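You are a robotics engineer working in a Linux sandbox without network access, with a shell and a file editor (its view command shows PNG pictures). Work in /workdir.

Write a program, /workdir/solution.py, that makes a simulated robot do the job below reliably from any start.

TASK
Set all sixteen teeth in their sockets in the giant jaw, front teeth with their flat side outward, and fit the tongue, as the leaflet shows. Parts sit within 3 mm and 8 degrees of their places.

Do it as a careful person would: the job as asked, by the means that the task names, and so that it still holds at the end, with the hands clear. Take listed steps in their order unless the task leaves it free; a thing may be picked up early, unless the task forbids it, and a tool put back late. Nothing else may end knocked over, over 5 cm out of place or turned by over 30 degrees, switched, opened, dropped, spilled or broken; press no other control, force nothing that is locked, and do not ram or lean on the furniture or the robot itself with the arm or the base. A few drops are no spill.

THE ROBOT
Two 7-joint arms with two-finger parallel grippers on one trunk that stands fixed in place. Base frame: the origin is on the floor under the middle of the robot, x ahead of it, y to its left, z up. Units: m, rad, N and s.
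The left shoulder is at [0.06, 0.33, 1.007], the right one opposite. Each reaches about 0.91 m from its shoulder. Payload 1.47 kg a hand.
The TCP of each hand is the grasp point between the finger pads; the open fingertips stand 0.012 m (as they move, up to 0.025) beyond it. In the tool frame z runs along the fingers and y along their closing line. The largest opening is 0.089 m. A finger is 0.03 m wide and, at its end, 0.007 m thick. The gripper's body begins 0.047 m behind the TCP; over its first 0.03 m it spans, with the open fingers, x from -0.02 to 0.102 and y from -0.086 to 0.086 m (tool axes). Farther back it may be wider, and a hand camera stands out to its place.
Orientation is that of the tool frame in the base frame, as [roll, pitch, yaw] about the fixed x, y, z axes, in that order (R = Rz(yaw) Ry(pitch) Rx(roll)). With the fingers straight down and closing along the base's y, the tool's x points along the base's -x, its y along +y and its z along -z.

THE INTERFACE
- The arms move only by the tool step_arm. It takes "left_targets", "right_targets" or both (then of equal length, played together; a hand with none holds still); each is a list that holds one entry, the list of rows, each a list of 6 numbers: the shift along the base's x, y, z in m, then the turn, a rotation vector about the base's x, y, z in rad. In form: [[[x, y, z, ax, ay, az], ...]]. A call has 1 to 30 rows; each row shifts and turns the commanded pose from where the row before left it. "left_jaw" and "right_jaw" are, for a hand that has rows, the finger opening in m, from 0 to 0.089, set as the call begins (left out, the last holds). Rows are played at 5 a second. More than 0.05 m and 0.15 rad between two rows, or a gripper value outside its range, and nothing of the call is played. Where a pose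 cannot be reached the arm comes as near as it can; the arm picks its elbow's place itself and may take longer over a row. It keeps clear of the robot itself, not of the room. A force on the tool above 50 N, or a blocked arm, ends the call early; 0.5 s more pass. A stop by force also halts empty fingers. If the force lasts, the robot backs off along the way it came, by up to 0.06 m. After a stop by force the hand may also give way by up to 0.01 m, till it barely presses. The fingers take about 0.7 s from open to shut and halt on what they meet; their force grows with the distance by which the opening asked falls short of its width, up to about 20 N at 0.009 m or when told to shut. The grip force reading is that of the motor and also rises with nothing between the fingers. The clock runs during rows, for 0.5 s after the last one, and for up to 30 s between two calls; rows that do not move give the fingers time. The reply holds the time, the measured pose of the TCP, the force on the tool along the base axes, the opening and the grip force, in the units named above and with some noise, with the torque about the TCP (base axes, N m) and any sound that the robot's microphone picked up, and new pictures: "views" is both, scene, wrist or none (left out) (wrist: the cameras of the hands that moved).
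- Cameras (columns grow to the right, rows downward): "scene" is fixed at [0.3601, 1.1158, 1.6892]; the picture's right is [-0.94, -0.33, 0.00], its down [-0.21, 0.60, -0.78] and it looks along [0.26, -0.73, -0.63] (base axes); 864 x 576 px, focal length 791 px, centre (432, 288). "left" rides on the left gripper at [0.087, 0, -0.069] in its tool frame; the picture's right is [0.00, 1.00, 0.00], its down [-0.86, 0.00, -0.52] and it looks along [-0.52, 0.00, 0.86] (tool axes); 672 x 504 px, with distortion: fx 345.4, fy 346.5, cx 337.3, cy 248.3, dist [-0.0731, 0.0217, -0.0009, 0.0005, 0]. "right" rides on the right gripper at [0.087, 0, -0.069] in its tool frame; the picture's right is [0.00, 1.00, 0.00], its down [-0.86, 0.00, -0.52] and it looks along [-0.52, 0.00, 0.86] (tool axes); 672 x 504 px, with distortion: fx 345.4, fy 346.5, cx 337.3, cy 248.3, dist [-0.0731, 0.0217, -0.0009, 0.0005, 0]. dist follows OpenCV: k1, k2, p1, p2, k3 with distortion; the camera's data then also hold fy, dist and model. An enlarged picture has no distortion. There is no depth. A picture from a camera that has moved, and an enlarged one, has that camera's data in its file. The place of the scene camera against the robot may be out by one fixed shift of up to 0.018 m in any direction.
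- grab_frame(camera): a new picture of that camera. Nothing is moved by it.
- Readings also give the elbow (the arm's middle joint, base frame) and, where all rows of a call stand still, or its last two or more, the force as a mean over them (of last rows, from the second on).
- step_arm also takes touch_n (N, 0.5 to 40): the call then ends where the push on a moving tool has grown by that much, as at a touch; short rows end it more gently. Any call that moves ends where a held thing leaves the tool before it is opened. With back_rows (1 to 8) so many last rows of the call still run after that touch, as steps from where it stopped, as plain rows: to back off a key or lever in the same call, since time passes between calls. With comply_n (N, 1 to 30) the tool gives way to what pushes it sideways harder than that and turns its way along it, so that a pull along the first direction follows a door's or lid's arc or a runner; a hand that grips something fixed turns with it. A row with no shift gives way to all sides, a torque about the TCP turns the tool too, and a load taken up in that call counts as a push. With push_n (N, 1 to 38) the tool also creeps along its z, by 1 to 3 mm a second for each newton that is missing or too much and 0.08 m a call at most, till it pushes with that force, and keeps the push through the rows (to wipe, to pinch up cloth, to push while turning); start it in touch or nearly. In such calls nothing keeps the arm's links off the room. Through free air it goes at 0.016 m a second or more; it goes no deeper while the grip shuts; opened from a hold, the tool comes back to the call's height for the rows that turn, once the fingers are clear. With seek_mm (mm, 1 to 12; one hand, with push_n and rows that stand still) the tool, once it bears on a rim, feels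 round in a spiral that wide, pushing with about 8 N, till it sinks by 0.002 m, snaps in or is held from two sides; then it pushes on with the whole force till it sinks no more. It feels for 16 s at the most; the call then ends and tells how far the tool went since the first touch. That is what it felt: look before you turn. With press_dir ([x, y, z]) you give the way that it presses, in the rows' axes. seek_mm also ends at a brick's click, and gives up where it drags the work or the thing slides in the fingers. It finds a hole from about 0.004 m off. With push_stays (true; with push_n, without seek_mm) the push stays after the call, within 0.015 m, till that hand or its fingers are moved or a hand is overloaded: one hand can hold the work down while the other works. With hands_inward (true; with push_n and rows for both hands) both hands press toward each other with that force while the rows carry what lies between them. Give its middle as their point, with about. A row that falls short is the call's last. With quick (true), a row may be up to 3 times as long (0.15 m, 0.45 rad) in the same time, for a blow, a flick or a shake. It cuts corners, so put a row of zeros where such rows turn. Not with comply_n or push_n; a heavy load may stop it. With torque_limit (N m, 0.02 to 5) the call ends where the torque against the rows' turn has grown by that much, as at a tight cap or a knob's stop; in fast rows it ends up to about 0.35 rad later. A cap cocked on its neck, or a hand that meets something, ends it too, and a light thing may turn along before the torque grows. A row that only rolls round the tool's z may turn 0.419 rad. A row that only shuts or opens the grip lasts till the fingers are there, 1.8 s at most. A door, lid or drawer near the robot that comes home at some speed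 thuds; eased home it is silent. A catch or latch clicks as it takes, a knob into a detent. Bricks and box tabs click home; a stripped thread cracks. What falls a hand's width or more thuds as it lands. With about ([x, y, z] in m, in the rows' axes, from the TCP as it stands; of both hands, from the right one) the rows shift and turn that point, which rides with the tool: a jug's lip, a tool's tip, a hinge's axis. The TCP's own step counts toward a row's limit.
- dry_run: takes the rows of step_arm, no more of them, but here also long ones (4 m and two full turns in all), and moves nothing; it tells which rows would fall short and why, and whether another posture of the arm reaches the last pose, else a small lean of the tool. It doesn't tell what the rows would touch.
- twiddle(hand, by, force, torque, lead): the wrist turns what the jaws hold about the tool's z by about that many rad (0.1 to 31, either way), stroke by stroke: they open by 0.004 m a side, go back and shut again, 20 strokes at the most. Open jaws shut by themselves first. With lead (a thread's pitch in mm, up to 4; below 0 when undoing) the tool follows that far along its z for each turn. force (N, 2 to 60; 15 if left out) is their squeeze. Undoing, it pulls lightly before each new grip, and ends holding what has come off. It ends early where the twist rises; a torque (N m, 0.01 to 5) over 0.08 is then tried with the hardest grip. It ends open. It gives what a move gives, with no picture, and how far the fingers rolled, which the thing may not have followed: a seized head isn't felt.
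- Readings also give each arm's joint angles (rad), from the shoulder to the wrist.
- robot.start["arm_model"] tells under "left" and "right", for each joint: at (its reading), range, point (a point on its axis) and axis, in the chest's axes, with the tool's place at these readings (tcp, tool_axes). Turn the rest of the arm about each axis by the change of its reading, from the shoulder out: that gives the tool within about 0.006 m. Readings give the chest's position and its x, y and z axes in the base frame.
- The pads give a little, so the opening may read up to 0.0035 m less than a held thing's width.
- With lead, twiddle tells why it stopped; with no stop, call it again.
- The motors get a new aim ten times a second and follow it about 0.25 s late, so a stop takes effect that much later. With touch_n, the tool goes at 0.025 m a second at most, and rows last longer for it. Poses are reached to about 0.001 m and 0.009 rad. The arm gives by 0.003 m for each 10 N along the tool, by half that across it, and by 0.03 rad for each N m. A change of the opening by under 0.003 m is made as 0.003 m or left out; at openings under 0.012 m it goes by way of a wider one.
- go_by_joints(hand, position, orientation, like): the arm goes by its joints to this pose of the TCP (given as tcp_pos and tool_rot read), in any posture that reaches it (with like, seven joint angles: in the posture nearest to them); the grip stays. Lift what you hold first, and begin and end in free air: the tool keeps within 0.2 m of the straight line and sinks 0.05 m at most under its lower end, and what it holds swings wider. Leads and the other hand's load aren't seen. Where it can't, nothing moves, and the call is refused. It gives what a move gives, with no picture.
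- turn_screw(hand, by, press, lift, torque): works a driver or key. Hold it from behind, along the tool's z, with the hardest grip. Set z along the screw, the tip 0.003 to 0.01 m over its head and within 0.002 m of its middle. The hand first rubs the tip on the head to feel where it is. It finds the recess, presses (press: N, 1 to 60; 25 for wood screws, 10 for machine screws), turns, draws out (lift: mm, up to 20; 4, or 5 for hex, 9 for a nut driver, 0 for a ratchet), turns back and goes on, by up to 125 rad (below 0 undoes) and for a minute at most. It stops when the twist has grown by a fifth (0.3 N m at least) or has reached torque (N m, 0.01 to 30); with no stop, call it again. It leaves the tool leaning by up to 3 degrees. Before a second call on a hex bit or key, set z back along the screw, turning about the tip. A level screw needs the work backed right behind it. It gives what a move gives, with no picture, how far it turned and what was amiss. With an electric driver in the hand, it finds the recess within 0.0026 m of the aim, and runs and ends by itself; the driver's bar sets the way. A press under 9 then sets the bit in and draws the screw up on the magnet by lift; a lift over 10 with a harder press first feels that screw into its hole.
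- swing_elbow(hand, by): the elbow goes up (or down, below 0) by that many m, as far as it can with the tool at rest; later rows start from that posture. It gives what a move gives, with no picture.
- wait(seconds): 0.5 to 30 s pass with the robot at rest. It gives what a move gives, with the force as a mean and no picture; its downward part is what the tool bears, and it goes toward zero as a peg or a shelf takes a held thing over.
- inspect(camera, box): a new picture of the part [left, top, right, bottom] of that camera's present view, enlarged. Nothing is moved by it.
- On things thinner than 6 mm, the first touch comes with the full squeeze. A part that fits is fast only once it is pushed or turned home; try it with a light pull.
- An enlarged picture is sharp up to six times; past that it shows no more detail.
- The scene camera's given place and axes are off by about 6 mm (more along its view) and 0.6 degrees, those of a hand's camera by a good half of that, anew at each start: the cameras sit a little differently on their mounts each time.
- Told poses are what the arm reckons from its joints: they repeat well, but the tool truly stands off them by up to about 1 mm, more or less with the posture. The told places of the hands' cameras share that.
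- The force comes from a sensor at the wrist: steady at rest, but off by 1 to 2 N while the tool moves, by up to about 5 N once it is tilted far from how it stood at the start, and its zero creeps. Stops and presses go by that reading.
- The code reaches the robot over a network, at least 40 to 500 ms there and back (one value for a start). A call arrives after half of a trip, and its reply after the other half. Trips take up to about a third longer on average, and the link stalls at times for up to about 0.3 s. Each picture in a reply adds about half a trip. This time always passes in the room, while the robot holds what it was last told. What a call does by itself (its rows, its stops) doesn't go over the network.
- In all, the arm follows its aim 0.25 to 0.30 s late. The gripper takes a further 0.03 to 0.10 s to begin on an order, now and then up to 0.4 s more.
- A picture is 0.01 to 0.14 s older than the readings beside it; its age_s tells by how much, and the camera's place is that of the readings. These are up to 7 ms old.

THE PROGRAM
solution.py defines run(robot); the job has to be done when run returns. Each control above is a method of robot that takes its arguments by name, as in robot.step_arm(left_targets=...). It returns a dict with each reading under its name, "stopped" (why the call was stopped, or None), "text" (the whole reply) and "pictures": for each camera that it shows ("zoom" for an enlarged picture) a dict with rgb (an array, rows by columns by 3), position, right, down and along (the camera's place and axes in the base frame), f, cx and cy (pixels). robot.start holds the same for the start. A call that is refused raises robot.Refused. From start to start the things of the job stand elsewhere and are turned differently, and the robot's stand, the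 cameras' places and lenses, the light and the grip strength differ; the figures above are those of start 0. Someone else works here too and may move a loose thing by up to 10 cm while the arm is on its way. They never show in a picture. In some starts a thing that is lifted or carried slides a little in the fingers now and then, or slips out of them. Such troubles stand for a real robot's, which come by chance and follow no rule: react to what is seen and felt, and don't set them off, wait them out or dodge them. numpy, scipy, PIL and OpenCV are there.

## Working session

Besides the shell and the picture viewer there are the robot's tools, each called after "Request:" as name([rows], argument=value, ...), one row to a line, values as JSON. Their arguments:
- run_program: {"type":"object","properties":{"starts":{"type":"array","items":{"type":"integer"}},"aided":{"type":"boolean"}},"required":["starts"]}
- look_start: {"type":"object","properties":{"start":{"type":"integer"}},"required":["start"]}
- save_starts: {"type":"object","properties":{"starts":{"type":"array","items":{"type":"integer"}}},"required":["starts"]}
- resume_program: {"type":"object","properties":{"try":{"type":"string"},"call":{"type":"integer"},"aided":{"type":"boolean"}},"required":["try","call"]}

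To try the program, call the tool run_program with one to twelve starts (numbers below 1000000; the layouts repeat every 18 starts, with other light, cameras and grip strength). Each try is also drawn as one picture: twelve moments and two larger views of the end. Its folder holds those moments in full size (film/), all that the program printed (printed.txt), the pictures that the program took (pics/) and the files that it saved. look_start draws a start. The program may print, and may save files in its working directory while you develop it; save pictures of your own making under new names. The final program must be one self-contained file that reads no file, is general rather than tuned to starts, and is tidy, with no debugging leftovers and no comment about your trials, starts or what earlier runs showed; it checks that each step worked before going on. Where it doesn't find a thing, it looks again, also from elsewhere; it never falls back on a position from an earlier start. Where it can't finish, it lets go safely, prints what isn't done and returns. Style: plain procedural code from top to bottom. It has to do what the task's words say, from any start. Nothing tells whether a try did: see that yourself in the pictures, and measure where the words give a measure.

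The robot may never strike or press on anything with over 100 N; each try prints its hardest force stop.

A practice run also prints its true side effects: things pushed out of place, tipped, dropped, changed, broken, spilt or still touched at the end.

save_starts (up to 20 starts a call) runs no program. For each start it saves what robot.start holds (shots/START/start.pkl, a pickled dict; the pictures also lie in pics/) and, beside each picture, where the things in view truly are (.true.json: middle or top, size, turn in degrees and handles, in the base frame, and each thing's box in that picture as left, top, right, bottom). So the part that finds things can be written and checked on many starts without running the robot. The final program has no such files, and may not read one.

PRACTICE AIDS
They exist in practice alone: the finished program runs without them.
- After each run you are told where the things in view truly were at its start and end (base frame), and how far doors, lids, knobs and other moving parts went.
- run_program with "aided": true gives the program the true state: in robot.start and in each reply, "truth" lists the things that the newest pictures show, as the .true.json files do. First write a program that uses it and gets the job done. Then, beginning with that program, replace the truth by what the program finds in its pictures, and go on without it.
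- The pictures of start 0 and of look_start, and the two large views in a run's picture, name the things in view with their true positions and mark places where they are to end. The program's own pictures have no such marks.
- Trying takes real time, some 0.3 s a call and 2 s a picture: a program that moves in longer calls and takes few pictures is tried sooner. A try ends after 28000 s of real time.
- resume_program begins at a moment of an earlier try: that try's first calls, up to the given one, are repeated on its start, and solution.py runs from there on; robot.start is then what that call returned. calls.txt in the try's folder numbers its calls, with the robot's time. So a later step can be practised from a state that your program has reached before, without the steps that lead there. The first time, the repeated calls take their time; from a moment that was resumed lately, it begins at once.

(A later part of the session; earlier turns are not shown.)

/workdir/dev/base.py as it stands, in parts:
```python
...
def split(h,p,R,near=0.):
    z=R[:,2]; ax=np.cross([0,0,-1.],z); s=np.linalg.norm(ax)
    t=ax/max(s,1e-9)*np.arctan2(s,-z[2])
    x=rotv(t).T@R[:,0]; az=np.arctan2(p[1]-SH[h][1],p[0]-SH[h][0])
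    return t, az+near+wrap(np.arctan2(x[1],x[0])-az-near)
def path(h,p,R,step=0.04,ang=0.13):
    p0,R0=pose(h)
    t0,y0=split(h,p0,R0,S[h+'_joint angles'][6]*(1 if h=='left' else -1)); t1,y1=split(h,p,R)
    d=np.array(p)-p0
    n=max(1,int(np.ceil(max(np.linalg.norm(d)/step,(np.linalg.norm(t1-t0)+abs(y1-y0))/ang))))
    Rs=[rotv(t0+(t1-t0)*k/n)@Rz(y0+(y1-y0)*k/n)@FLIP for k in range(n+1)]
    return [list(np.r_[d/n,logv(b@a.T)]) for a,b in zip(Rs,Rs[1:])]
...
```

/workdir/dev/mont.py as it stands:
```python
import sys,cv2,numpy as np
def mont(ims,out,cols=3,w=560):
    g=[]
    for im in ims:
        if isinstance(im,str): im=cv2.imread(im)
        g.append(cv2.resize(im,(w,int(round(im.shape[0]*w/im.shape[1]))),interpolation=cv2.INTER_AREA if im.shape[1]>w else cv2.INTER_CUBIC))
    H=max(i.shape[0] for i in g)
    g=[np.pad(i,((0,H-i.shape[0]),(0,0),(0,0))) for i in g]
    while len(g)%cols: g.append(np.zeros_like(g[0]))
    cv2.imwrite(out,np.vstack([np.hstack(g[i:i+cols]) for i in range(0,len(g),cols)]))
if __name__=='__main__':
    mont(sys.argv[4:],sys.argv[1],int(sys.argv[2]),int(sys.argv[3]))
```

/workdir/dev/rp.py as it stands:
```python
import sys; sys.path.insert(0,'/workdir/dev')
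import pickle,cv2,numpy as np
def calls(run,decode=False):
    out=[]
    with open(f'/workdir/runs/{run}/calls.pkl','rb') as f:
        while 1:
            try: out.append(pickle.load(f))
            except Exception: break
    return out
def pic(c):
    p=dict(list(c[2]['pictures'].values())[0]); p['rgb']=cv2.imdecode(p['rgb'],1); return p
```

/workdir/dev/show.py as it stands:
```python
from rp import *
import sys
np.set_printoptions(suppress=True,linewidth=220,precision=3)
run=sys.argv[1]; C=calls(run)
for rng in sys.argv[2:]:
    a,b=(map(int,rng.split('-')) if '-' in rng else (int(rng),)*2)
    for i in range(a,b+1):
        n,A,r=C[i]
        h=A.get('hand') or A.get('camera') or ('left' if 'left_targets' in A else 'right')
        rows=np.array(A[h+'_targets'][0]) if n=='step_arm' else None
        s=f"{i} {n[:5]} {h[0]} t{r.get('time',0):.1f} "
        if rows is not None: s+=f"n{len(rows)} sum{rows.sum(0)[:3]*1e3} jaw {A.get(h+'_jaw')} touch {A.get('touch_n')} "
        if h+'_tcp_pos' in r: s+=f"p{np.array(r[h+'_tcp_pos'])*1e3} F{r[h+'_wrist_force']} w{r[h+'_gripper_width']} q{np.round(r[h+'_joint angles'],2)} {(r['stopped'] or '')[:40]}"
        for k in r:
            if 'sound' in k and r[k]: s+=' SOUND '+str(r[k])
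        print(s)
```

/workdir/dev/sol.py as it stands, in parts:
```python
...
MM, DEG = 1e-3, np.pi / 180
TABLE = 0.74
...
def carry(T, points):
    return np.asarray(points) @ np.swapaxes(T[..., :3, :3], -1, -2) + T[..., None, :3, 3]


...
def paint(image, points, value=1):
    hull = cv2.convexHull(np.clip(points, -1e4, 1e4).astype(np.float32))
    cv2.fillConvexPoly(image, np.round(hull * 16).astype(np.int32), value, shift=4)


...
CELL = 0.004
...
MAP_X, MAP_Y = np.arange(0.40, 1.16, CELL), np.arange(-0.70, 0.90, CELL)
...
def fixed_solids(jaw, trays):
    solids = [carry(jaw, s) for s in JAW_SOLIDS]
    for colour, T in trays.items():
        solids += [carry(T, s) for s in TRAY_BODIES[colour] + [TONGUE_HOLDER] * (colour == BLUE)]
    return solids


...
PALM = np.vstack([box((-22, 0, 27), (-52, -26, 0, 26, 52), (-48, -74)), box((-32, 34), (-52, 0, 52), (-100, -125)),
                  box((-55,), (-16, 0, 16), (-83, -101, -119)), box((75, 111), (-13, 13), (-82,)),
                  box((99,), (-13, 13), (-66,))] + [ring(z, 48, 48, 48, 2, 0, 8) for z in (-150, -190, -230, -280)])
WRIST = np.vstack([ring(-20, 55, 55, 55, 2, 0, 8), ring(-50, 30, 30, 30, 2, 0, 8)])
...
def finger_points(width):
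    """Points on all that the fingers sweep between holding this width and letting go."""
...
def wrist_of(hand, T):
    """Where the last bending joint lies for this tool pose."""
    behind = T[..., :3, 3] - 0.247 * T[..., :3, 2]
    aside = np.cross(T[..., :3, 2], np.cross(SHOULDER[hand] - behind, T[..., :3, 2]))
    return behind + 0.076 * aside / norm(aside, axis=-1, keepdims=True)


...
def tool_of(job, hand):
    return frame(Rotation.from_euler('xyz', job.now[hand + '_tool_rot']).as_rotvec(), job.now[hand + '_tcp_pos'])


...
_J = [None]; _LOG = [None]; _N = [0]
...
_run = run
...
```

```bash
cd /workdir/dev; cat > vp.py <<'E'
from rp import *
from mont import mont
import sys
# usage: vp.py out cols w run:i,j,k ...
ims=[]
for a in sys.argv[4:]:
    run,ids=a.split(':'); C=calls(run)
    for i in ids.split(','):
        im=np.ascontiguousarray(pic(C[int(i)])['rgb'][...,::-1]); cv2.putText(im,i,(5,25),0,0.9,(0,255,255),2); ims.append(im)
mont(ims,'/workdir/v/'+sys.argv[1],int(sys.argv[2]),int(sys.argv[3]))
E
python vp.py a.png 3 420 014_start18:441,454,532,552 014_start21:94,108; python show.py 014_start21 92-97 106-111; python show.py 014_start22 153-157; ls ../runs/014_start18/film
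```

```text
92 go_by r t121.3 p[ 415.2 -509.8 1025.7] F[1.3, 0.9, 1.3] w0.0148 q[-0.46 -0.66 -0.01  2.66 -0.01  0.6   0.01] 
93 go_by l t124.0 p[ 665.1 -193.   899.8] F[1.5, -0.6, -0.1] w0.0252 q[ 0.79  0.95 -0.1   1.01 -0.12  0.69  0.36] 
94 step_ l t125.3 n3 sum[  0.6     0.771 -63.703] jaw 0.024800000000000003 touch None p[ 666.  -191.5  836.4] F[1.7, -0.4, -0.5] w0.0252 q[ 0.79  1.02 -0.09  1.06 -0.12  0.56  0.38] 
95 inspe l t0.0 
96 step_ l t127.2 n12 sum[ -0.217  -0.716 -40.514] jaw None touch 3 p[ 666.1 -192.1  829.6] F[1.6, 0.0, 0.0] w0.0252 q[ 0.79  1.03 -0.1   1.07 -0.12  0.53  0.39] stopped in row 5 (left hand): the force 
97 step_ l t128.4 n3 sum[ 0.132  0.265 39.999] jaw None touch None p[ 666.  -191.9  869.5] F[1.5, -0.4, -0.2] w0.0252 q[ 0.79  0.97 -0.09  1.06 -0.12  0.6   0.38] 
106 inspe r t0.0 
107 go_by r t144.6 p[ 665.8 -192.5  900.2] F[0.9, 0.6, 1.2] w0.0148 q[ 0.71  0.39 -0.45  1.93 -0.4   0.51  1.09] 
108 step_ r t145.9 n3 sum[ -0.256   0.398 -63.711] jaw 0.024800000000000003 touch None p[ 665.6 -191.9  836.1] F[1.2, 0.7, 1.3] w0.0248 q[ 0.7   0.52 -0.46  1.96 -0.42  0.36  1.16] 
109 inspe r t0.0 
110 step_ r t148.4 n12 sum[ -0.002  -0.397 -40.277] jaw None touch 3 p[ 665.1 -190.8  817.9] F[1.1, 1.5, 1.1] w0.0244 q[ 0.71  0.56 -0.46  1.96 -0.44  0.33  1.15] stopped in row 8 (right hand): the force
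111 step_ r t149.7 n3 sum[ 0.5    1.159 39.98 ] jaw None touch None p[ 665.4 -189.7  857.7] F[0.7, 0.4, 1.4] w0.0248 q[ 0.71  0.47 -0.45  1.95 -0.43  0.41  1.1 ] 
153 go_by l t216.7 p[576.5 535.2 900.1] F[-1.5, -0.6, -0.5] w0.0149 q[-1.12  0.46  0.46  1.93  0.99  1.07 -2.4 ] 
154 step_ l t218.3 n4 sum[  0.059  -0.178 -91.637] jaw 0.024800000000000003 touch None p[576.8 534.5 808.4] F[-1.4, -0.2, -0.5] w0.0248 q[-1.08  0.66  0.44  1.91  1.    0.95 -2.55] 
155 inspe l t0.0 
156 step_ l t221.7 n12 sum[  4.913   4.463 -38.656] jaw None touch 3 p[580.3 538.4 776.6] F[-1.3, -0.4, -0.9] w0.0248 q[-1.07  0.74  0.43  1.88  1.01  0.91 -2.62] stopped in row 12 (left hand): the force
157 step_ l t222.8 n2 sum[-6.486 -4.355 39.23 ] jaw None touch None p[573.6 533.8 816. ] F[-1.2, -0.4, -0.4] w0.0248 q[-1.09  0.63  0.44  1.94  1.02  0.95 -2.57] 
00_0s.png
01_52s.png
02_104s.png
03_168s.png
04_263s.png
05_410s.png
06_563s.png
07_737s.png
08_911s.png
09_1143s.png
10_1418s.png
11_1709s.pngTraceback (most recent call last):
  File "/workdir/dev/vp.py", line 9, in <module>
    im=np.ascontiguousarray(pic(C[int(i)])['rgb'][...,::-1]); cv2.putText(im,i,(5,25),0,0.9,(0,255,255),2); ims.append(im)
                            ~~~^^^^^^^^^^^
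  File "/workdir/dev/rp.py", line 11, in pic
    p=dict(list(c[2]['pictures'].values())[0]); p['rgb']=cv2.imdecode(p['rgb'],1); return p
           ~~~~~~~~~~~~~~~~~~~~~~~~~~~~~~~^^^
IndexError: list index out of range
```

View /workdir/v/a.png

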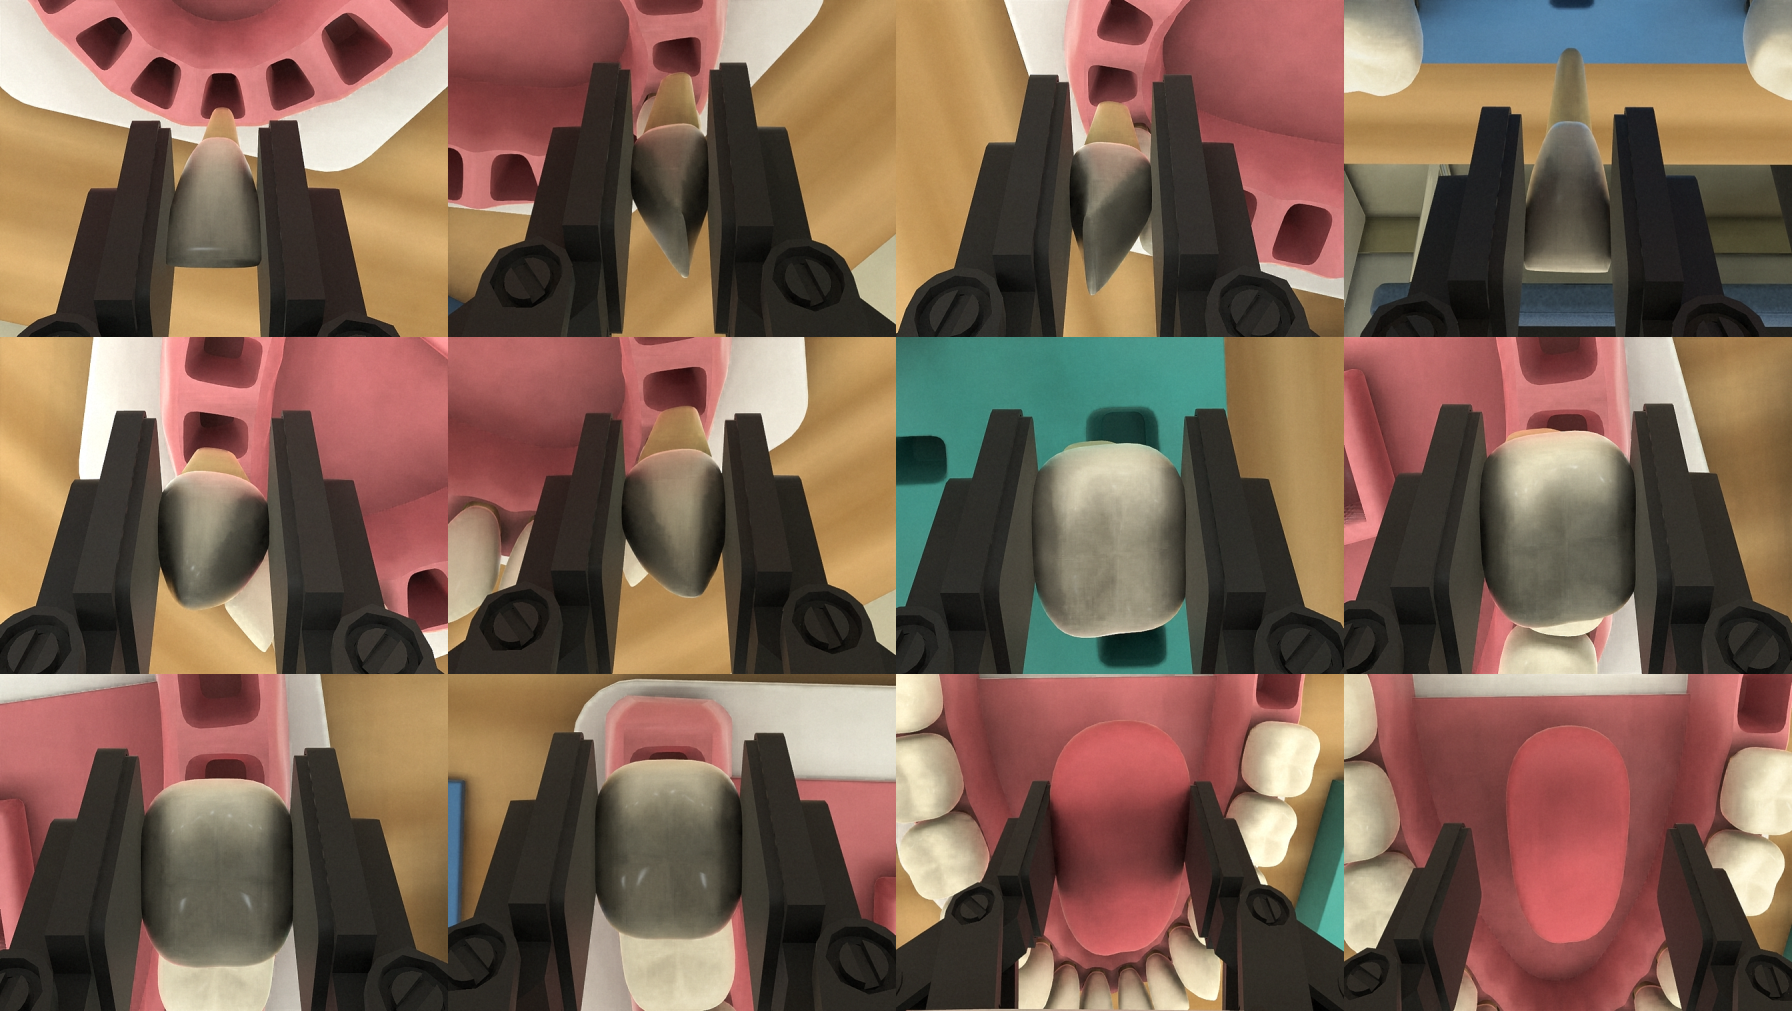

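```bash
cd /workdir/dev; python vp.py a.png 3 420 014_start18:441,454,532,552 014_start21:95,109 014_start22:155;  sed -n '/^  8[0-9] /,/^ 13[0-9] /p' ../runs/014_start21/log.txt | cut -c1-200 | head -30
```

```text
  82   107 sits 0 [ 0.2 -0.1  0.1] [ 0.2  0.2 -0.5] 0.70 32
  86   114 SHORT right 2.2 mm 0.2 deg [ 624.3 -339.7  906.8] lean 38 stretch 356 [-0.1  0.1  0.   2.4 -0.1 -0.   0.1]
  91   119 look inc [ 668.2 -193.5   39.1] tilt 0 yaw 64 sc 0.95/0.84 moved 0.3 1 | true inc d [-1.1 -1.3  0.9] tilt 0 yaw 63
  91   119 plan cost 3.5
  91   119 PLAN incisor left pinch 1 across -8 deep 5.5 lean 30>30 jaw 2 lift 1.0
  95   125 pre inc [ 668.6 -193.8   39.7] tilt 0 yaw 63 sc 1.04/0.98 moved 0.8 1 | true inc d [-1.5 -1.   0.3] tilt 0 yaw 63
  96   127 stopped stopped in row 5 (left hand): the force on the tool changed by as much as was asked; the commanded pose now lies on the row's line, as far along as the tool got
  96   127 FAIL at [ 0.7 -0.2  0.8]
 106   142 look inc [ 668.  -193.4   39.5] tilt 0 yaw 64 sc 0.94/0.83 moved 0.7 1 | true inc d [-1.  -1.5  0.5] tilt 0 yaw 63
 106   142 plan cost 3.6
 106   142 PLAN incisor right pinch 1 across -8 deep 5.5 lean 30>30 jaw 2 lift 1.0
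 109   146 pre inc [ 668.5 -194.9   39.9] tilt 0 yaw 63 sc 1.06/0.98 moved 1.6 1 | true inc d [-1.4  0.   0.1] tilt 0 yaw 63
 110   148 stopped stopped in row 8 (right hand): the force on the tool changed by as much as was asked; the commanded pose now lies on the row's line, as far along as the tool got
 110   148 FAIL at [ 0.7 -0.2  0.8]
 119   158 look inc [ 668.3 -193.2   39. ] tilt 0 yaw 64 sc 0.95/0.84 moved 0.9 3 | true inc d [-1.2 -1.6  0.9] tilt 0 yaw 63
 119   158 plan cost 6.8
 119   158 PLAN incisor right pinch 1 across -11 deep 3.5 lean 45>45 jaw 2 lift 1.0
 122   164 pre inc [ 668.6 -194.8   40.5] tilt 0 yaw 64 sc 0.97/0.97 moved 2.1 0 | true inc d [-1.6 -0.2 -0.5] tilt 0 yaw 63
 124   169 gripped 16.8 of 16.8 [1.0, 0.8, 1.6]
 127   176 seat jaw [ 0.2 -0.5  0. ] 0.82 223
 128   176 grip [-0.2 -0.5 -0.3] [ 0.1 -0.1  0.2] 0.39 | true inc d [0.9 0.9 2. ] tilt 1 yaw 142
 130   180 stopped stopped in row 9 (right hand): the force on the tool changed by as much as was asked; the commanded pose now lies on the row's line, as far along as the tool got
```

View /workdir/v/a.png

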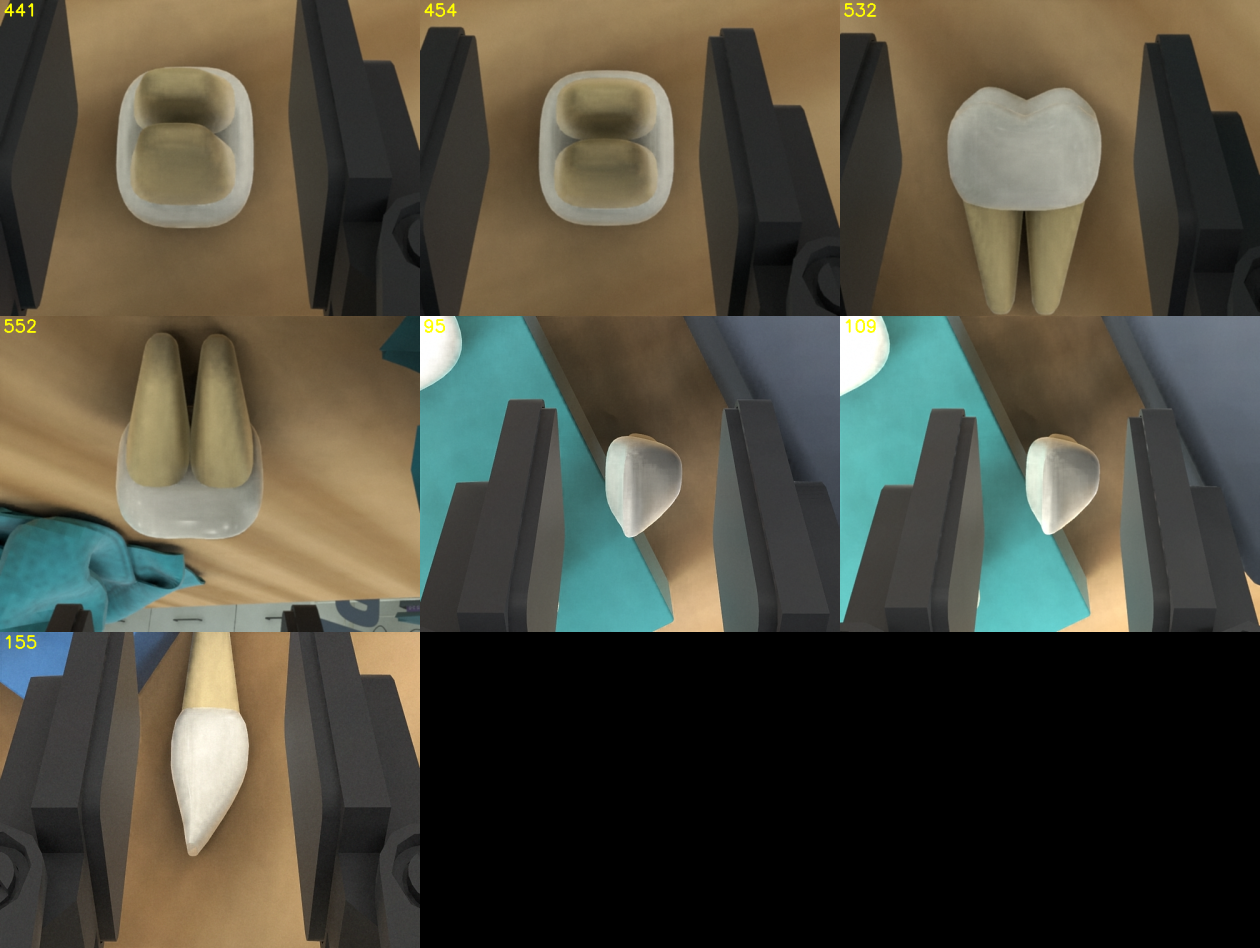

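```bash
cd /workdir/dev; cat > mk_exp1.py <<'E'
from rp import *
ex=[]
for run,i in (('014_start18',440),('014_start18',531),('014_start21',94),('014_start21',108)):
    C=calls(run); n,a,r=C[i]; h='left' if 'left_targets' in a else 'right'
    ex.append((h,list(r[h+'_tcp_pos']),list(r[h+'_tool_rot']),list(r[h+'_joint angles'])))
open('/workdir/solution.py','w').write('''
import numpy as np
EX=%r
def run(robot):
    for h,p,o,q in EX:
        p=np.array(p)+[0,0,0.09]
        robot.go_by_joints(hand=h,position=(p+[0,0,0.03]).tolist(),orientation=o,like=q)
        robot.step_arm(**{h+'_targets':[[[0,0,-0.03,0,0,0]]],h+'_jaw':0.03})
        out=[]
        for step,n in ((4,2),(4,3),(4,4),(4,5),(2,2),(2,3),(1.4,2)):
            res=[]
            for rep in range(3):
                z0=robot.wait(seconds=0.5)[h+'_tcp_pos'][2]
                r=robot.step_arm(**{h+'_targets':[[[0,0,-step*1e-3,0,0,0]]*int(40/step)]},touch_n=n)
                z=r[h+'_tcp_pos'][2]; res.append(round((z0-z)*1e3) if r['stopped'] else '-')
                robot.step_arm(**{h+'_targets':[[[0,0,z0-z,0,0,0]]]})
            out.append(f'{step}mm {n}N {res}')
        print(h,p.round(2),'; '.join(out))
        r=robot.step_arm(**{h+'_targets':[[[0,0,0.04,0,0,0]]*2]})
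        robot.go_by_joints(hand=h,position=[0.45,0.45 if h=='left' else -0.45,1.05],orientation=[3.142,0,3.142])
''' % (ex,))
E
python mk_exp1.py
```

```text
(no output)
```

Request:
run_program(starts=[18], aided=true)

```text
start 18: the program ran to its end; ended at 643 s after 268 calls; force stops 0; side effects: none; picture: runs/015_start18/film.png
truly, at the start (base frame, m): giant jaw middle [0.725, 0.124, 0.762], turned -93.0 degrees; incisor tooth middle [0.644, 0.413, 0.772], turned -90.0 degrees; incisor tooth middle [0.704, 0.358, 0.772], turned -90.0 degrees; incisor tooth middle [0.691, -0.164, 0.772], turned -85.0 degrees; incisor tooth middle [0.654, -0.187, 0.767], turned 103.0 degrees; canine tooth middle [0.704, 0.468, 0.774], turned -90.0 degrees; canine tooth middle [0.697, -0.219, 0.774], turned -85.0 degrees; premolar tooth middle [0.644, 0.357, 0.77], turned -90.0 degrees; premolar tooth middle [0.704, 0.303, 0.77], turned -90.0 degrees; premolar tooth middle [0.681, -0.055, 0.77], turned -85.0 degrees; premolar tooth middle [0.746, -0.104, 0.77], turned -85.0 degrees; molar tooth middle [0.644, 0.467, 0.769], turned -90.0 degrees; molar tooth middle [0.885, 0.499, 0.764], turned -21.0 degrees; molar tooth middle [0.704, 0.413, 0.769], turned -90.0 degrees; molar tooth middle [0.686, -0.11, 0.769], turned -85.0 degrees; molar tooth middle [0.751, -0.159, 0.769], turned -85.0 degrees
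truly, at the end (base frame, m): giant jaw middle [0.725, 0.124, 0.762], turned -93.0 degrees; incisor tooth middle [0.644, 0.413, 0.772], turned -90.0 degrees; incisor tooth middle [0.704, 0.358, 0.772], turned -90.0 degrees; incisor tooth middle [0.691, -0.164, 0.772], turned -85.0 degrees; incisor tooth middle [0.654, -0.187, 0.767], turned 103.0 degrees; canine tooth middle [0.704, 0.468, 0.774], turned -90.0 degrees; canine tooth middle [0.697, -0.219, 0.774], turned -85.0 degrees; premolar tooth middle [0.644, 0.357, 0.77], turned -90.0 degrees; premolar tooth middle [0.704, 0.303, 0.77], turned -90.0 degrees; premolar tooth middle [0.681, -0.055, 0.77], turned -85.0 degrees; premolar tooth middle [0.746, -0.104, 0.77], turned -85.0 degrees; molar tooth middle [0.644, 0.467, 0.769], turned -90.0 degrees; molar tooth middle [0.885, 0.499, 0.764], turned -21.0 degrees; molar tooth middle [0.704, 0.413, 0.769], turned -90.0 degrees; molar tooth middle [0.686, -0.11, 0.769], turned -85.0 degrees; molar tooth middle [0.751, -0.159, 0.769], turned -85.0 degrees
left [0.87 0.5  0.9 ] 4mm 2N ['-', '-', '-']; 4mm 3N ['-', '-', '-']; 4mm 4N ['-', '-', '-']; 4mm 5N ['-', '-', '-']; 2mm 2N ['-', '-', '-']; 2mm 3N ['-', '-', '-']; 1.4mm 2N ['-', '-', '-']
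left [0.85 0.59 0.9 ] 4mm 2N ['-', '-', '-']; 4mm 3N ['-', '-', '-']; 4mm 4N ['-', '-', '-']; 4mm 5N ['-', '-', '-']; 2mm 2N ['-', '-', '-']; 2mm 3N ['-', '-', '-']; 1.4mm 2N ['-', '-', '-']
left [ 0.67 -0.19  0.93] 4mm 2N ['-', '-', '-']; 4mm 3N ['-', '-', '-']; 4mm 4N ['-', '-', '-']; 4mm 5N ['-', '-', '-']; 2mm 2N ['-', '-', '-']; 2mm 3N ['-', '-', '-']; 1.4mm 2N ['-', '-', '-']
right [ 0.67 -0.19  0.93] 4mm 2N ['-', '-', '-']; 4mm 3N ['-', '-', '-']; 4mm 4N ['-', '-', '-']; 4mm 5N ['-', '-', '-']; 2mm 2N ['-', '-', '-']; 2mm 3N ['-', '-', '-']; 1.4mm 2N ['-', '-', '-']
```

```bash
cd /workdir; python - <<'E'
import cv2,sys
sys.path.insert(0,'dev')
from mont import mont
ims=[cv2.imread(f'runs/014_start18/film/{n}') for n in ('07_737s.png','08_911s.png','09_1143s.png','10_1418s.png')]
print(ims[0].shape)
h,w=ims[0].shape[:2]
mont([i[int(.1*h):int(.6*h),int(.2*w):int(.7*w)] for i in ims],'v/a.png',2,640)
E
ls runs/014_start21/film; cat dev/t1.py
```

```text
(400, 640, 3)
00_0s.png
01_38s.png
02_86s.png
03_112s.png
04_159s.png
05_221s.png
06_314s.png
07_431s.png
08_595s.png
09_699s.png
10_820s.png
11_937s.png
import sys; sys.path.insert(0,'/workdir/dev')
from p1 import *
import pickle,time
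from mont import mont
np.set_printoptions(suppress=True,linewidth=170,precision=2)
def load(st,run='010'):
    out={}
    for r in pickle.load(open(f'/workdir/runs/{run}_start{st}/rec.pkl','rb')):
        h=r['cam']
        if h=='scene': continue
        T=frame(Rotation.from_euler('xyz',r['state'][h+'_tool_rot']).as_rotvec(),r['state'][h+'_tcp_pos'])
        out.setdefault(r['tag'],[]).append(make_view(r['pic'],h,T,r['state'][h+'_gripper_width'],np.eye(4),np.ones(3,np.float32)))
    for h in SHOULDER:
        g=white_balance([v for v in out['sweep'] if v['hand']==h])
        for v in sum(out.values(),[]):
            if v['hand']==h: v['gain']=g
    return out
STS=[0,1,3,4,5,7,9,10,13,14,15,17]
if __name__=='__main__':
  C=pickle.load(open('dev/cal10.pkl','rb')); W={}; ims=[]
  for st in STS:
    V=load(st); t=[time.time()]
    J=find_jaw(V['sweep'],{}); t.append(time.time())
    J,M,a=calibrate(V['jaw'],J,{}); t.append(time.time())
    for v in V['sweep']: mounted(v,M[v['hand']])
    TR=find_trays(V['sweep']); t.append(time.time())
    H,tab=find_clutter(V['sweep'],J,TR); t.append(time.time())
    x=C[st]
    print(st,len(TR),end='; ') if 1 else print(st,'%.2f'%a,(J[:3,3]-x[12:15]+[0,0,.044])*1e3,'%.2f'%((turn_of(J)[2]-x[15])/DEG),np.r_[M['left'][:3,3]-x[:3],M['right'][:3,3]-x[6:9]]*1e3,len(TR),np.diff(t))
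    W[st]=(J,M,TR,H,tab)
    im=cv2.applyColorMap(np.clip(H/0.2*255,0,255).astype(np.uint8),cv2.COLORMAP_JET); im[~tab]//=3
    for s in fixed_solids(J,TR): paint(im,(s[:,1::-1]-[MAP_Y[0],MAP_X[0]])/CELL,(255,255,255))
    ims.append(im[::-1,::-1])
  pickle.dump(W,open('dev/W.pkl','wb')); mont(ims,'v/a.png',4,440)
```

View /workdir/v/a.png

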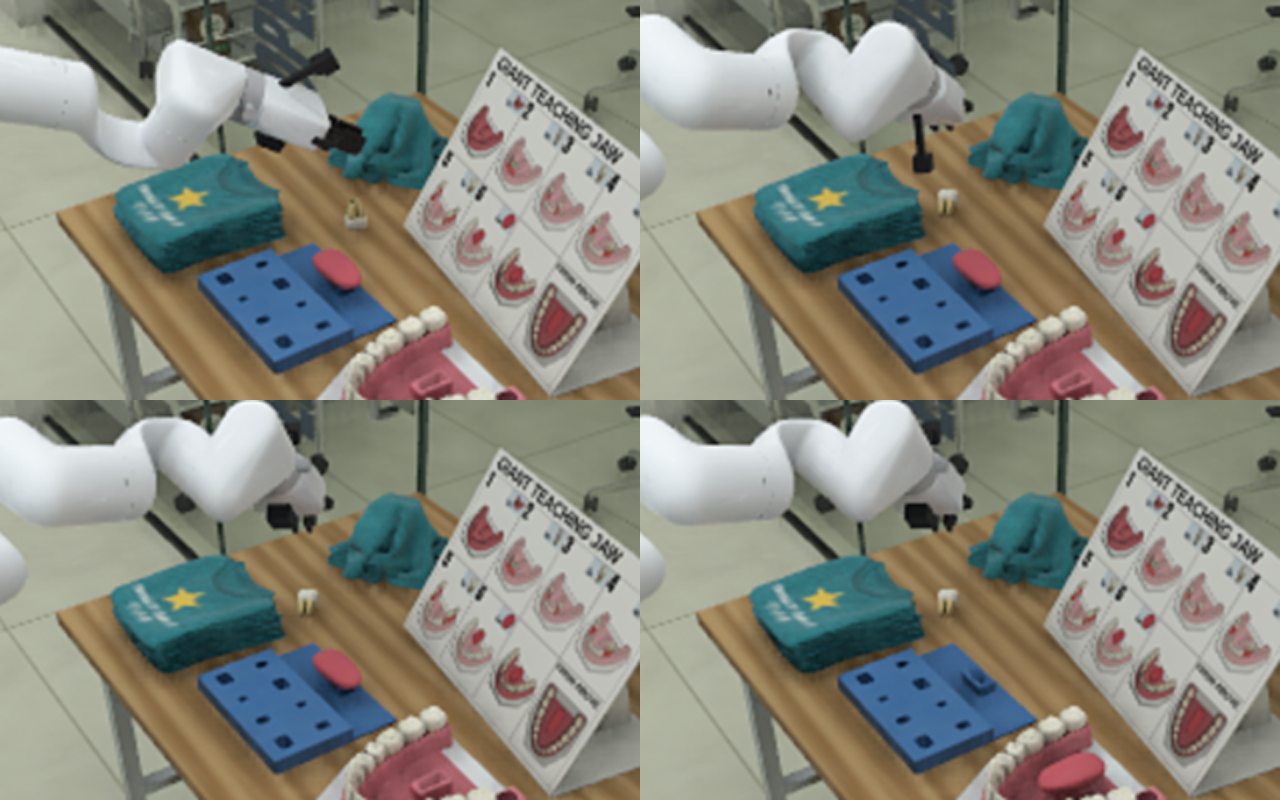

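```bash
cd /workdir/dev; python - <<'E'
from rp import *
np.set_printoptions(suppress=True,linewidth=220,precision=2)
C=calls('014_start18')
for i,(n,a,r) in enumerate(C):
    if n=='step_arm' and a.get('touch_n') and r['stopped'] and i>430 and 'left_targets' in a:
        rows=np.array(a['left_targets'][0]); print(i,r['stopped'][11:17],np.array(r['left_tcp_pos'])*1e3,r['left_tool_rot'],r['left_wrist_force'],r['left_moment'],rows[0]*1e3)
C=calls('014_start21'); rows=C[96][1]['left_targets']; print(np.array(rows[0])[:4]*1e3); print(C[96][2]['text'][:900])
open('/workdir/solution.py','w').write('''
import numpy as np
ROWS=%r
def run(robot):
    h='left'; rows=np.array(ROWS[0]); p0=np.array(robot.wait(seconds=0.5)[h+'_tcp_pos'])
    def back(dz):
        p=np.array(robot.wait(seconds=0.5)[h+'_tcp_pos']); d=p0+[0,0,dz]-p
        robot.step_arm(left_targets=[[list(d/3)+[0,0,0]]*3+[[0]*6]])
    for name,R,dz in (('same',rows,0),('same',rows,0),('up',rows,0.04),('up',rows,0.04),('pure',rows*[0,0,1,0,0,0],0),('pure',rows[1:]*[0,0,1,0,0,0],0)):
        back(dz)
        r=robot.step_arm(left_targets=[R.tolist()],touch_n=3); print(name,r['stopped'] and r['stopped'][:18],r[h+'_tcp_pos'],r[h+'_wrist_force'],r[h+'_moment'])
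    back(0)
    for k in range(12):
        r=robot.step_arm(left_targets=[[[0,0,-0.002,0,0,0],[0]*6,[0]*6]]); print(r[h+'_tcp_pos'],r[h+'_wrist_force'],r[h+'_moment'])
        if r[h+'_wrist_force'][2]>6: break
    back(0.05)
''' % (rows,))
E
```

```text
442 row 5  [872.7 503.3 806.6] [-3.101, -1.024, -0.395] [0.0, 0.0, -0.7] [-0.01, -0.09, -0.01] [ -0.05   1.48   0.88 -13.93   8.51   0.82]
455 row 7  [872.9 504.4 795.2] [3.11, -0.906, -0.342] [0.3, 0.0, -0.7] [-0.02, -0.04, -0.04] [  0.73  -0.8   -0.39 -16.52   4.37   1.41]
533 row 7  [847.2 586.4 801.2] [2.979, -0.729, 0.914] [0.2, -0.3, -0.4] [0.07, 0.0, 0.04] [ -0.48   0.63   0.35 -19.68 -15.46  -5.27]
553 row 7  [848.6 587.  796.5] [-3.016, 0.757, -2.224] [0.2, -0.3, -0.3] [0.07, 0.0, 0.04] [ 0.3  -0.02 -0.35  4.26  4.63 -2.64]
566 row 5  [845.4 583.5 805.6] [2.951, -1.018, 0.988] [0.6, -0.1, -0.5] [0.07, 0.01, 0.06] [ -0.08   0.43   0.12 -22.1    2.57  -6.84]
579 row 10 [849.8 587.2 788.8] [3.017, -0.635, 0.892] [0.5, -0.1, -0.1] [0.03, 0.03, 0.02] [  0.02   0.88  -0.23 -13.45  -1.86  -8.86]
592 row 9  [847.9 584.8 788.9] [-3.035, 0.621, -2.274] [0.4, 0.2, 0.1] [0.0, 0.05, 0.02] [ 0.16  1.01 -0.18 -0.75 -1.81 -1.46]
605 row 5  [845.8 584.5 802.6] [2.946, -0.995, 0.978] [0.1, -0.3, -0.1] [0.06, 0.0, 0.04] [ 0.08  0.73  0.67 -7.48  7.26 -8.83]
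618 row 10 [848.5 586.1 792.2] [3.004, -0.745, 0.901] [0.3, -0.3, -0.2] [0.06, 0.03, 0.05] [-0.3   0.81 -0.75 -8.92 -5.91 -0.81]
631 row 10 [848.1 584.5 787.2] [-3.033, 0.615, -2.265] [0.4, 0.0, -0.3] [0.04, 0.02, 0.02] [ 0.2  -0.69  0.81  7.43 -1.53  0.15]
644 row 6  [845.1 584.7 801.2] [2.939, -1.006, 0.976] [0.2, -0.2, -0.2] [0.06, 0.0, 0.05] [ -0.95   0.57   1.11 -14.44 -15.28  -4.08]
657 row 10 [851.4 586.5 785.4] [3.023, -0.639, 0.892] [0.4, -0.3, -0.4] [0.09, 0.01, 0.05] [  0.3    1.02  -0.07 -11.32   7.25 -13.2 ]
670 row 11 [850.1 587.  785.7] [-3.035, 0.637, -2.262] [0.5, -0.4, -0.2] [0.08, 0.02, 0.05] [-0.05  0.2   0.04 -3.41 12.55  0.56]
683 row 6  [846.3 583.2 799.3] [2.951, -1.018, 0.97] [0.3, -0.4, -0.4] [0.08, -0.01, 0.07] [  0.05   0.56   0.13 -15.93  -9.1    4.17]
696 row 10 [850.7 586.5 788.5] [3.005, -0.729, 0.904] [0.3, -0.2, 0.2] [0.03, 0.04, 0.04] [ -0.69   1.41   0.21  -7.02 -11.38   6.04]
709 row 8  [848.7 585.2 791.7] [-3.009, 0.759, -2.225] [0.0, -0.5, 0.0] [0.08, 0.02, 0.08] [ -0.24  -0.49  -0.33   0.04   4.04 -10.84]
772 row 6  [846.  583.7 799.2] [2.937, -0.99, 0.969] [0.3, -0.7, 0.2] [0.07, 0.04, 0.1] [  0.15   0.45   0.65  -7.91 -10.1   -5.3 ]
785 row 11 [851.6 587.7 784.9] [3.007, -0.636, 0.89] [0.5, -0.7, 0.4] [0.1, 0.08, 0.09] [-0.14  1.21  0.03 -9.85  7.07  7.53]
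798 row 10 [847.8 584.3 785.8] [-3.016, 0.609, -2.271] [0.5, -0.9, 0.2] [0.13, 0.06, 0.1] [ 1.11 -0.67  0.27  1.57  2.63 -1.64]
818 row 6  [846.7 583.6 798.2] [2.937, -1.004, 0.988] [0.7, -0.9, 0.4] [0.07, 0.08, 0.15] [-0.4   0.42 -0.04 -1.07  1.86 -4.04]
831 row 10 [849.8 585.6 788.4] [3.012, -0.759, 0.906] [0.6, -0.9, 0.5] [0.1, 0.05, 0.08] [ -0.05  -0.59  -0.41   4.48   7.42 -13.96]
844 row 10 [848.4 583.9 784.3] [-3.028, 0.614, -2.273] [0.2, -1.1, 0.7] [0.14, 0.08, 0.09] [ 0.58  0.19 -0.41 -0.74  6.51 -1.22]
857 row 6  [846.6 583.5 798. ] [2.95, -1.002, 0.967] [0.4, -1.0, 0.3] [0.1, 0.05, 0.12] [-0.34  0.21  1.1  -7.08 -5.94 -1.83]
870 row 11 [851.3 585.3 781.9] [3.023, -0.626, 0.887] [0.1, -1.1, 0.4] [0.17, 0.02, 0.09] [-0.63  0.52 -0.65 -4.63  3.69 -3.33]
883 row 9  [849.1 586.6 790.6] [-3.004, 0.735, -2.251] [0.6, -1.2, 0.2] [0.15, 0.08, 0.13] [ 0.38  0.44  1.29  4.21 -0.38 -5.19]
[[-0.14 -0.56 -0.51 -3.02 -6.84 -5.7 ]
 [-0.01 -0.01 -3.64  0.    0.    0.  ]
 [-0.01 -0.01 -3.64  0.    0.    0.  ]
 [-0.01 -0.01 -3.64  0.    0.    0.  ]]
time: 127.2
left_tcp_pos: [0.6661, -0.1921, 0.8296]
left_tool_rot: [3.133, -0.531, -0.457]
left_wrist_force: [1.6, 0.0, 0.0]
left_moment: [0.09, 0.22, -0.05]
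left_gripper_width: 0.0252
left_grasp_force: 0.1
left_joint angles: [0.789, 1.031, -0.098, 1.07, -0.119, 0.534, 0.389]
left_elbow: [0.26, 0.1359, 1.112]
right_tcp_pos: [0.4159, -0.5098, 1.0257]
right_tool_rot: [-3.141, -0.543, -0.468]
right_wrist_force: [0.9, 0.6, 1.4]
right_moment: [-0.02, 0.21, -0.06]
right_gripper_width: 0.0148
right_grasp_force: 0.1
right_joint angles: [-0.457, -0.656, -0.01, 2.66, -0.012, 0.595, 0.009]
right_elbow: [-0.063, -0.2699, 1.2711]
left joints allow a turn about the tool's z of: [3.84, -3.142]
chest position: [-0.0001, 0.0, 1.007]
chest axes: [[1.0, 0.0, 0.0], [0.0, 1.0, 0.0], [0.0, 0.0, 1.0]]
stopped in row 5 (left hand): the force on the tool changed by as much as was asked; the commanded pose now li
```

Request:
resume_program(try="014_start21", call=95, aided=true)

```text
start 21: the program ran to its end; ended at 170 s after 31 calls; force stops 0; side effects: none; picture: runs/016_start21/film.png
truly, at the start (base frame, m): giant jaw middle [0.74, 0.18, 0.762], turned -90.0 degrees; incisor tooth middle [0.644, 0.463, 0.772], turned -90.0 degrees; incisor tooth middle [0.704, 0.408, 0.772], turned -90.0 degrees; incisor tooth middle [0.667, -0.195, 0.767], turned 153.0 degrees; incisor tooth middle [0.758, -0.189, 0.767], turned 16.0 degrees; canine tooth middle [0.704, 0.518, 0.774], turned -90.0 degrees; canine tooth middle [0.66, -0.157, 0.774], turned -90.0 degrees; premolar tooth middle [0.644, 0.407, 0.77], turned -90.0 degrees; premolar tooth middle [0.704, 0.352, 0.77], turned -90.0 degrees; premolar tooth middle [0.66, 0.007, 0.77], turned -90.0 degrees; premolar tooth middle [0.72, -0.048, 0.77], turned -90.0 degrees; molar tooth middle [0.644, 0.518, 0.769], turned -90.0 degrees; molar tooth middle [0.644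, 0.353, 0.769], turned -90.0 degrees; molar tooth middle [0.704, 0.463, 0.769], turned -90.0 degrees; molar tooth middle [0.66, -0.047, 0.769], turned -90.0 degrees; molar tooth middle [0.72, -0.102, 0.769], turned -90.0 degrees
truly, at the end (base frame, m): giant jaw middle [0.74, 0.18, 0.762], turned -90.0 degrees; incisor tooth middle [0.659, 0.189, 0.786], turned -104.0 degrees; incisor tooth middle [0.704, 0.408, 0.772], turned -90.0 degrees; incisor tooth middle [0.667, -0.195, 0.767], turned 153.0 degrees; incisor tooth middle [0.758, -0.189, 0.767], turned 16.0 degrees; canine tooth middle [0.704, 0.518, 0.774], turned -90.0 degrees; canine tooth middle [0.66, -0.157, 0.774], turned -90.0 degrees; premolar tooth middle [0.644, 0.408, 0.77], turned -90.0 degrees; premolar tooth middle [0.704, 0.353, 0.77], turned -90.0 degrees; molar tooth middle [0.644, 0.518, 0.769], turned -90.0 degrees; molar tooth middle [0.644, 0.353, 0.769], turned -90.0 degrees; molar tooth middle [0.704, 0.463, 0.769], turned -90.0 degrees; molar tooth middle [0.66, -0.047, 0.769], turned -90.0 degrees; molar tooth middle [0.72, -0.157, 0.769], turned -90.0 degrees; model tongue middle [0.789, 0.498, 0.765], turned 23.0 degrees; address label middle [0.659, -0.28, 0.815], turned -90.0 degrees
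same stopped in row 5 ( [0.666, -0.1921, 0.8298] [1.8, -0.1, 0.0] [0.09, 0.24, -0.06]
same stopped in row 5 ( [0.6658, -0.1916, 0.8292] [1.7, -0.4, -0.3] [0.07, 0.21, -0.07]
up None [0.666, -0.1925, 0.8367] [2.1, -0.5, -0.2] [0.07, 0.27, -0.08]
up None [0.6659, -0.1924, 0.836] [1.9, -0.8, -0.2] [0.11, 0.24, -0.05]
pure stopped in row 5 ( [0.6663, -0.1915, 0.8292] [1.4, 0.1, -0.2] [0.06, 0.23, -0.08]
pure stopped in row 4 ( [0.6663, -0.1916, 0.829] [1.6, -0.4, 0.0] [0.1, 0.24, -0.06]
[0.6661, -0.1902, 0.8342] [1.9, -0.7, -0.4] [0.1, 0.24, -0.06]
[0.6662, -0.1903, 0.8322] [1.9, -0.7, -0.3] [0.1, 0.25, -0.06]
[0.6662, -0.19, 0.8298] [1.8, -0.5, -0.3] [0.08, 0.23, -0.06]
[0.6659, -0.1901, 0.828] [2.0, -0.5, -0.5] [0.06, 0.23, -0.07]
[0.666, -0.19, 0.8271] [1.5, 0.2, 1.9] [0.02, 0.22, -0.07]
[0.6659, -0.1901, 0.827] [0.5, 1.2, 3.9] [-0.04, 0.21, -0.09]
[0.6658, -0.1904, 0.8268] [-0.7, 2.0, 5.8] [-0.08, 0.23, -0.13]
[0.6658, -0.1904, 0.8267] [-2.2, 3.6, 8.2] [-0.11, 0.28, -0.18]
```

```bash
cd /workdir/dev; cat > replay.py <<'E'
import os; os.environ['DBGLOG']='/tmp/replay_log.txt'
from rp import *
import sol
class Stop(Exception): pass
class Replay:
    class Refused(Exception): pass
    def __init__(s,run,upto):
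        s.C=calls(run); s.i=0; s.upto=upto; s.start=s.dec(s.C[0][2])
    def dec(s,r):
        r=dict(r); r['pictures']={k:dict(p,rgb=cv2.imdecode(p['rgb'],1)) for k,p in r['pictures'].items()}; return r
    def __getattr__(s,name):
        def f(**a):
            s.i+=1; sol._N[0]=s.i
            if s.i>s.upto or s.i>=len(s.C): raise Stop
            if s.C[s.i][0]!=name: print('diverged at',s.i,name,s.C[s.i][0]); raise Stop
            return s.dec(s.C[s.i][2])
        return f
def job_at(run,upto):
    R=Replay(run,upto)
    try: sol._run(R)
    except Stop: pass
    return sol._J[0],R.C
E
cat > t8.py <<'E'
from replay import *
from sol import *
from mont import mont
ims=[]
for run,stops in (('014_start18',(442,533,566,579)),('014_start21',(96,))):
    job,C=job_at(run,61)
    H=job.clutter; im=cv2.applyColorMap(np.clip(H/0.1*255,0,255).astype(np.uint8),cv2.COLORMAP_JET); im[~job.table]//=3
    for s in fixed_solids(job.jaw,job.trays): paint(im,(s[:,1::-1]-[MAP_Y[0],MAP_X[0]])/CELL,(255,255,255))
    im=cv2.resize(im,None,fx=4,fy=4,interpolation=0)
    for i in stops:
        job.now=C[i][2]; T=tool_of(job,'left'); P=np.vstack([carry(T,PALM),carry(T,finger_points(.03)),wrist_of('left',T)+WRIST])
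        low=P[P[:,2]<TABLE+0.1]; print(i,[(p*1e3-[0,0,740]).round().astype(int).tolist() for p in low[np.argsort(low[:,0])][:8]], 'wrist',wrist_of('left',T)*1e3)
        for p in low: cv2.circle(im,tuple(((p[1::-1]-[MAP_Y[0],MAP_X[0]])/MM).astype(int).tolist()),1,(0,0,0),-1)
    ims.append(im[::-1,::-1])
mont(ims,'/workdir/v/a.png',1,1200)
E
python t8.py
```

```text
442 [[745, 534, 81], [751, 549, 81], [756, 564, 82], [759, 490, 90], [760, 529, 72], [765, 544, 72], [771, 559, 72], [774, 523, 62]] wrist [635.6 515.3 908.6]
533 [[757, 522, 97], [761, 578, 95], [766, 605, 78], [767, 530, 84], [769, 511, 99], [773, 614, 88], [775, 589, 76], [778, 519, 86]] wrist [653.7 486.5 940.3]
566 [[721, 530, 98], [736, 545, 85], [744, 500, 79], [755, 565, 80], [755, 510, 69], [756, 489, 80], [761, 595, 70], [762, 575, 99]] wrist [633.  470.7 900.2]
579 [[763, 525, 95], [766, 581, 90], [770, 607, 71], [772, 532, 81], [775, 514, 97], [778, 616, 80], [779, 591, 69], [783, 521, 82]] wrist [669.4 491.5 947.2]
96 [[629, -220, 96], [644, -216, 90], [644, -198, 88], [646, -211, 76], [648, -200, 90], [648, -206, 76], [649, -200, 80], [649, -218, 80]] wrist [ 510.   -85.7 1006. ]
```

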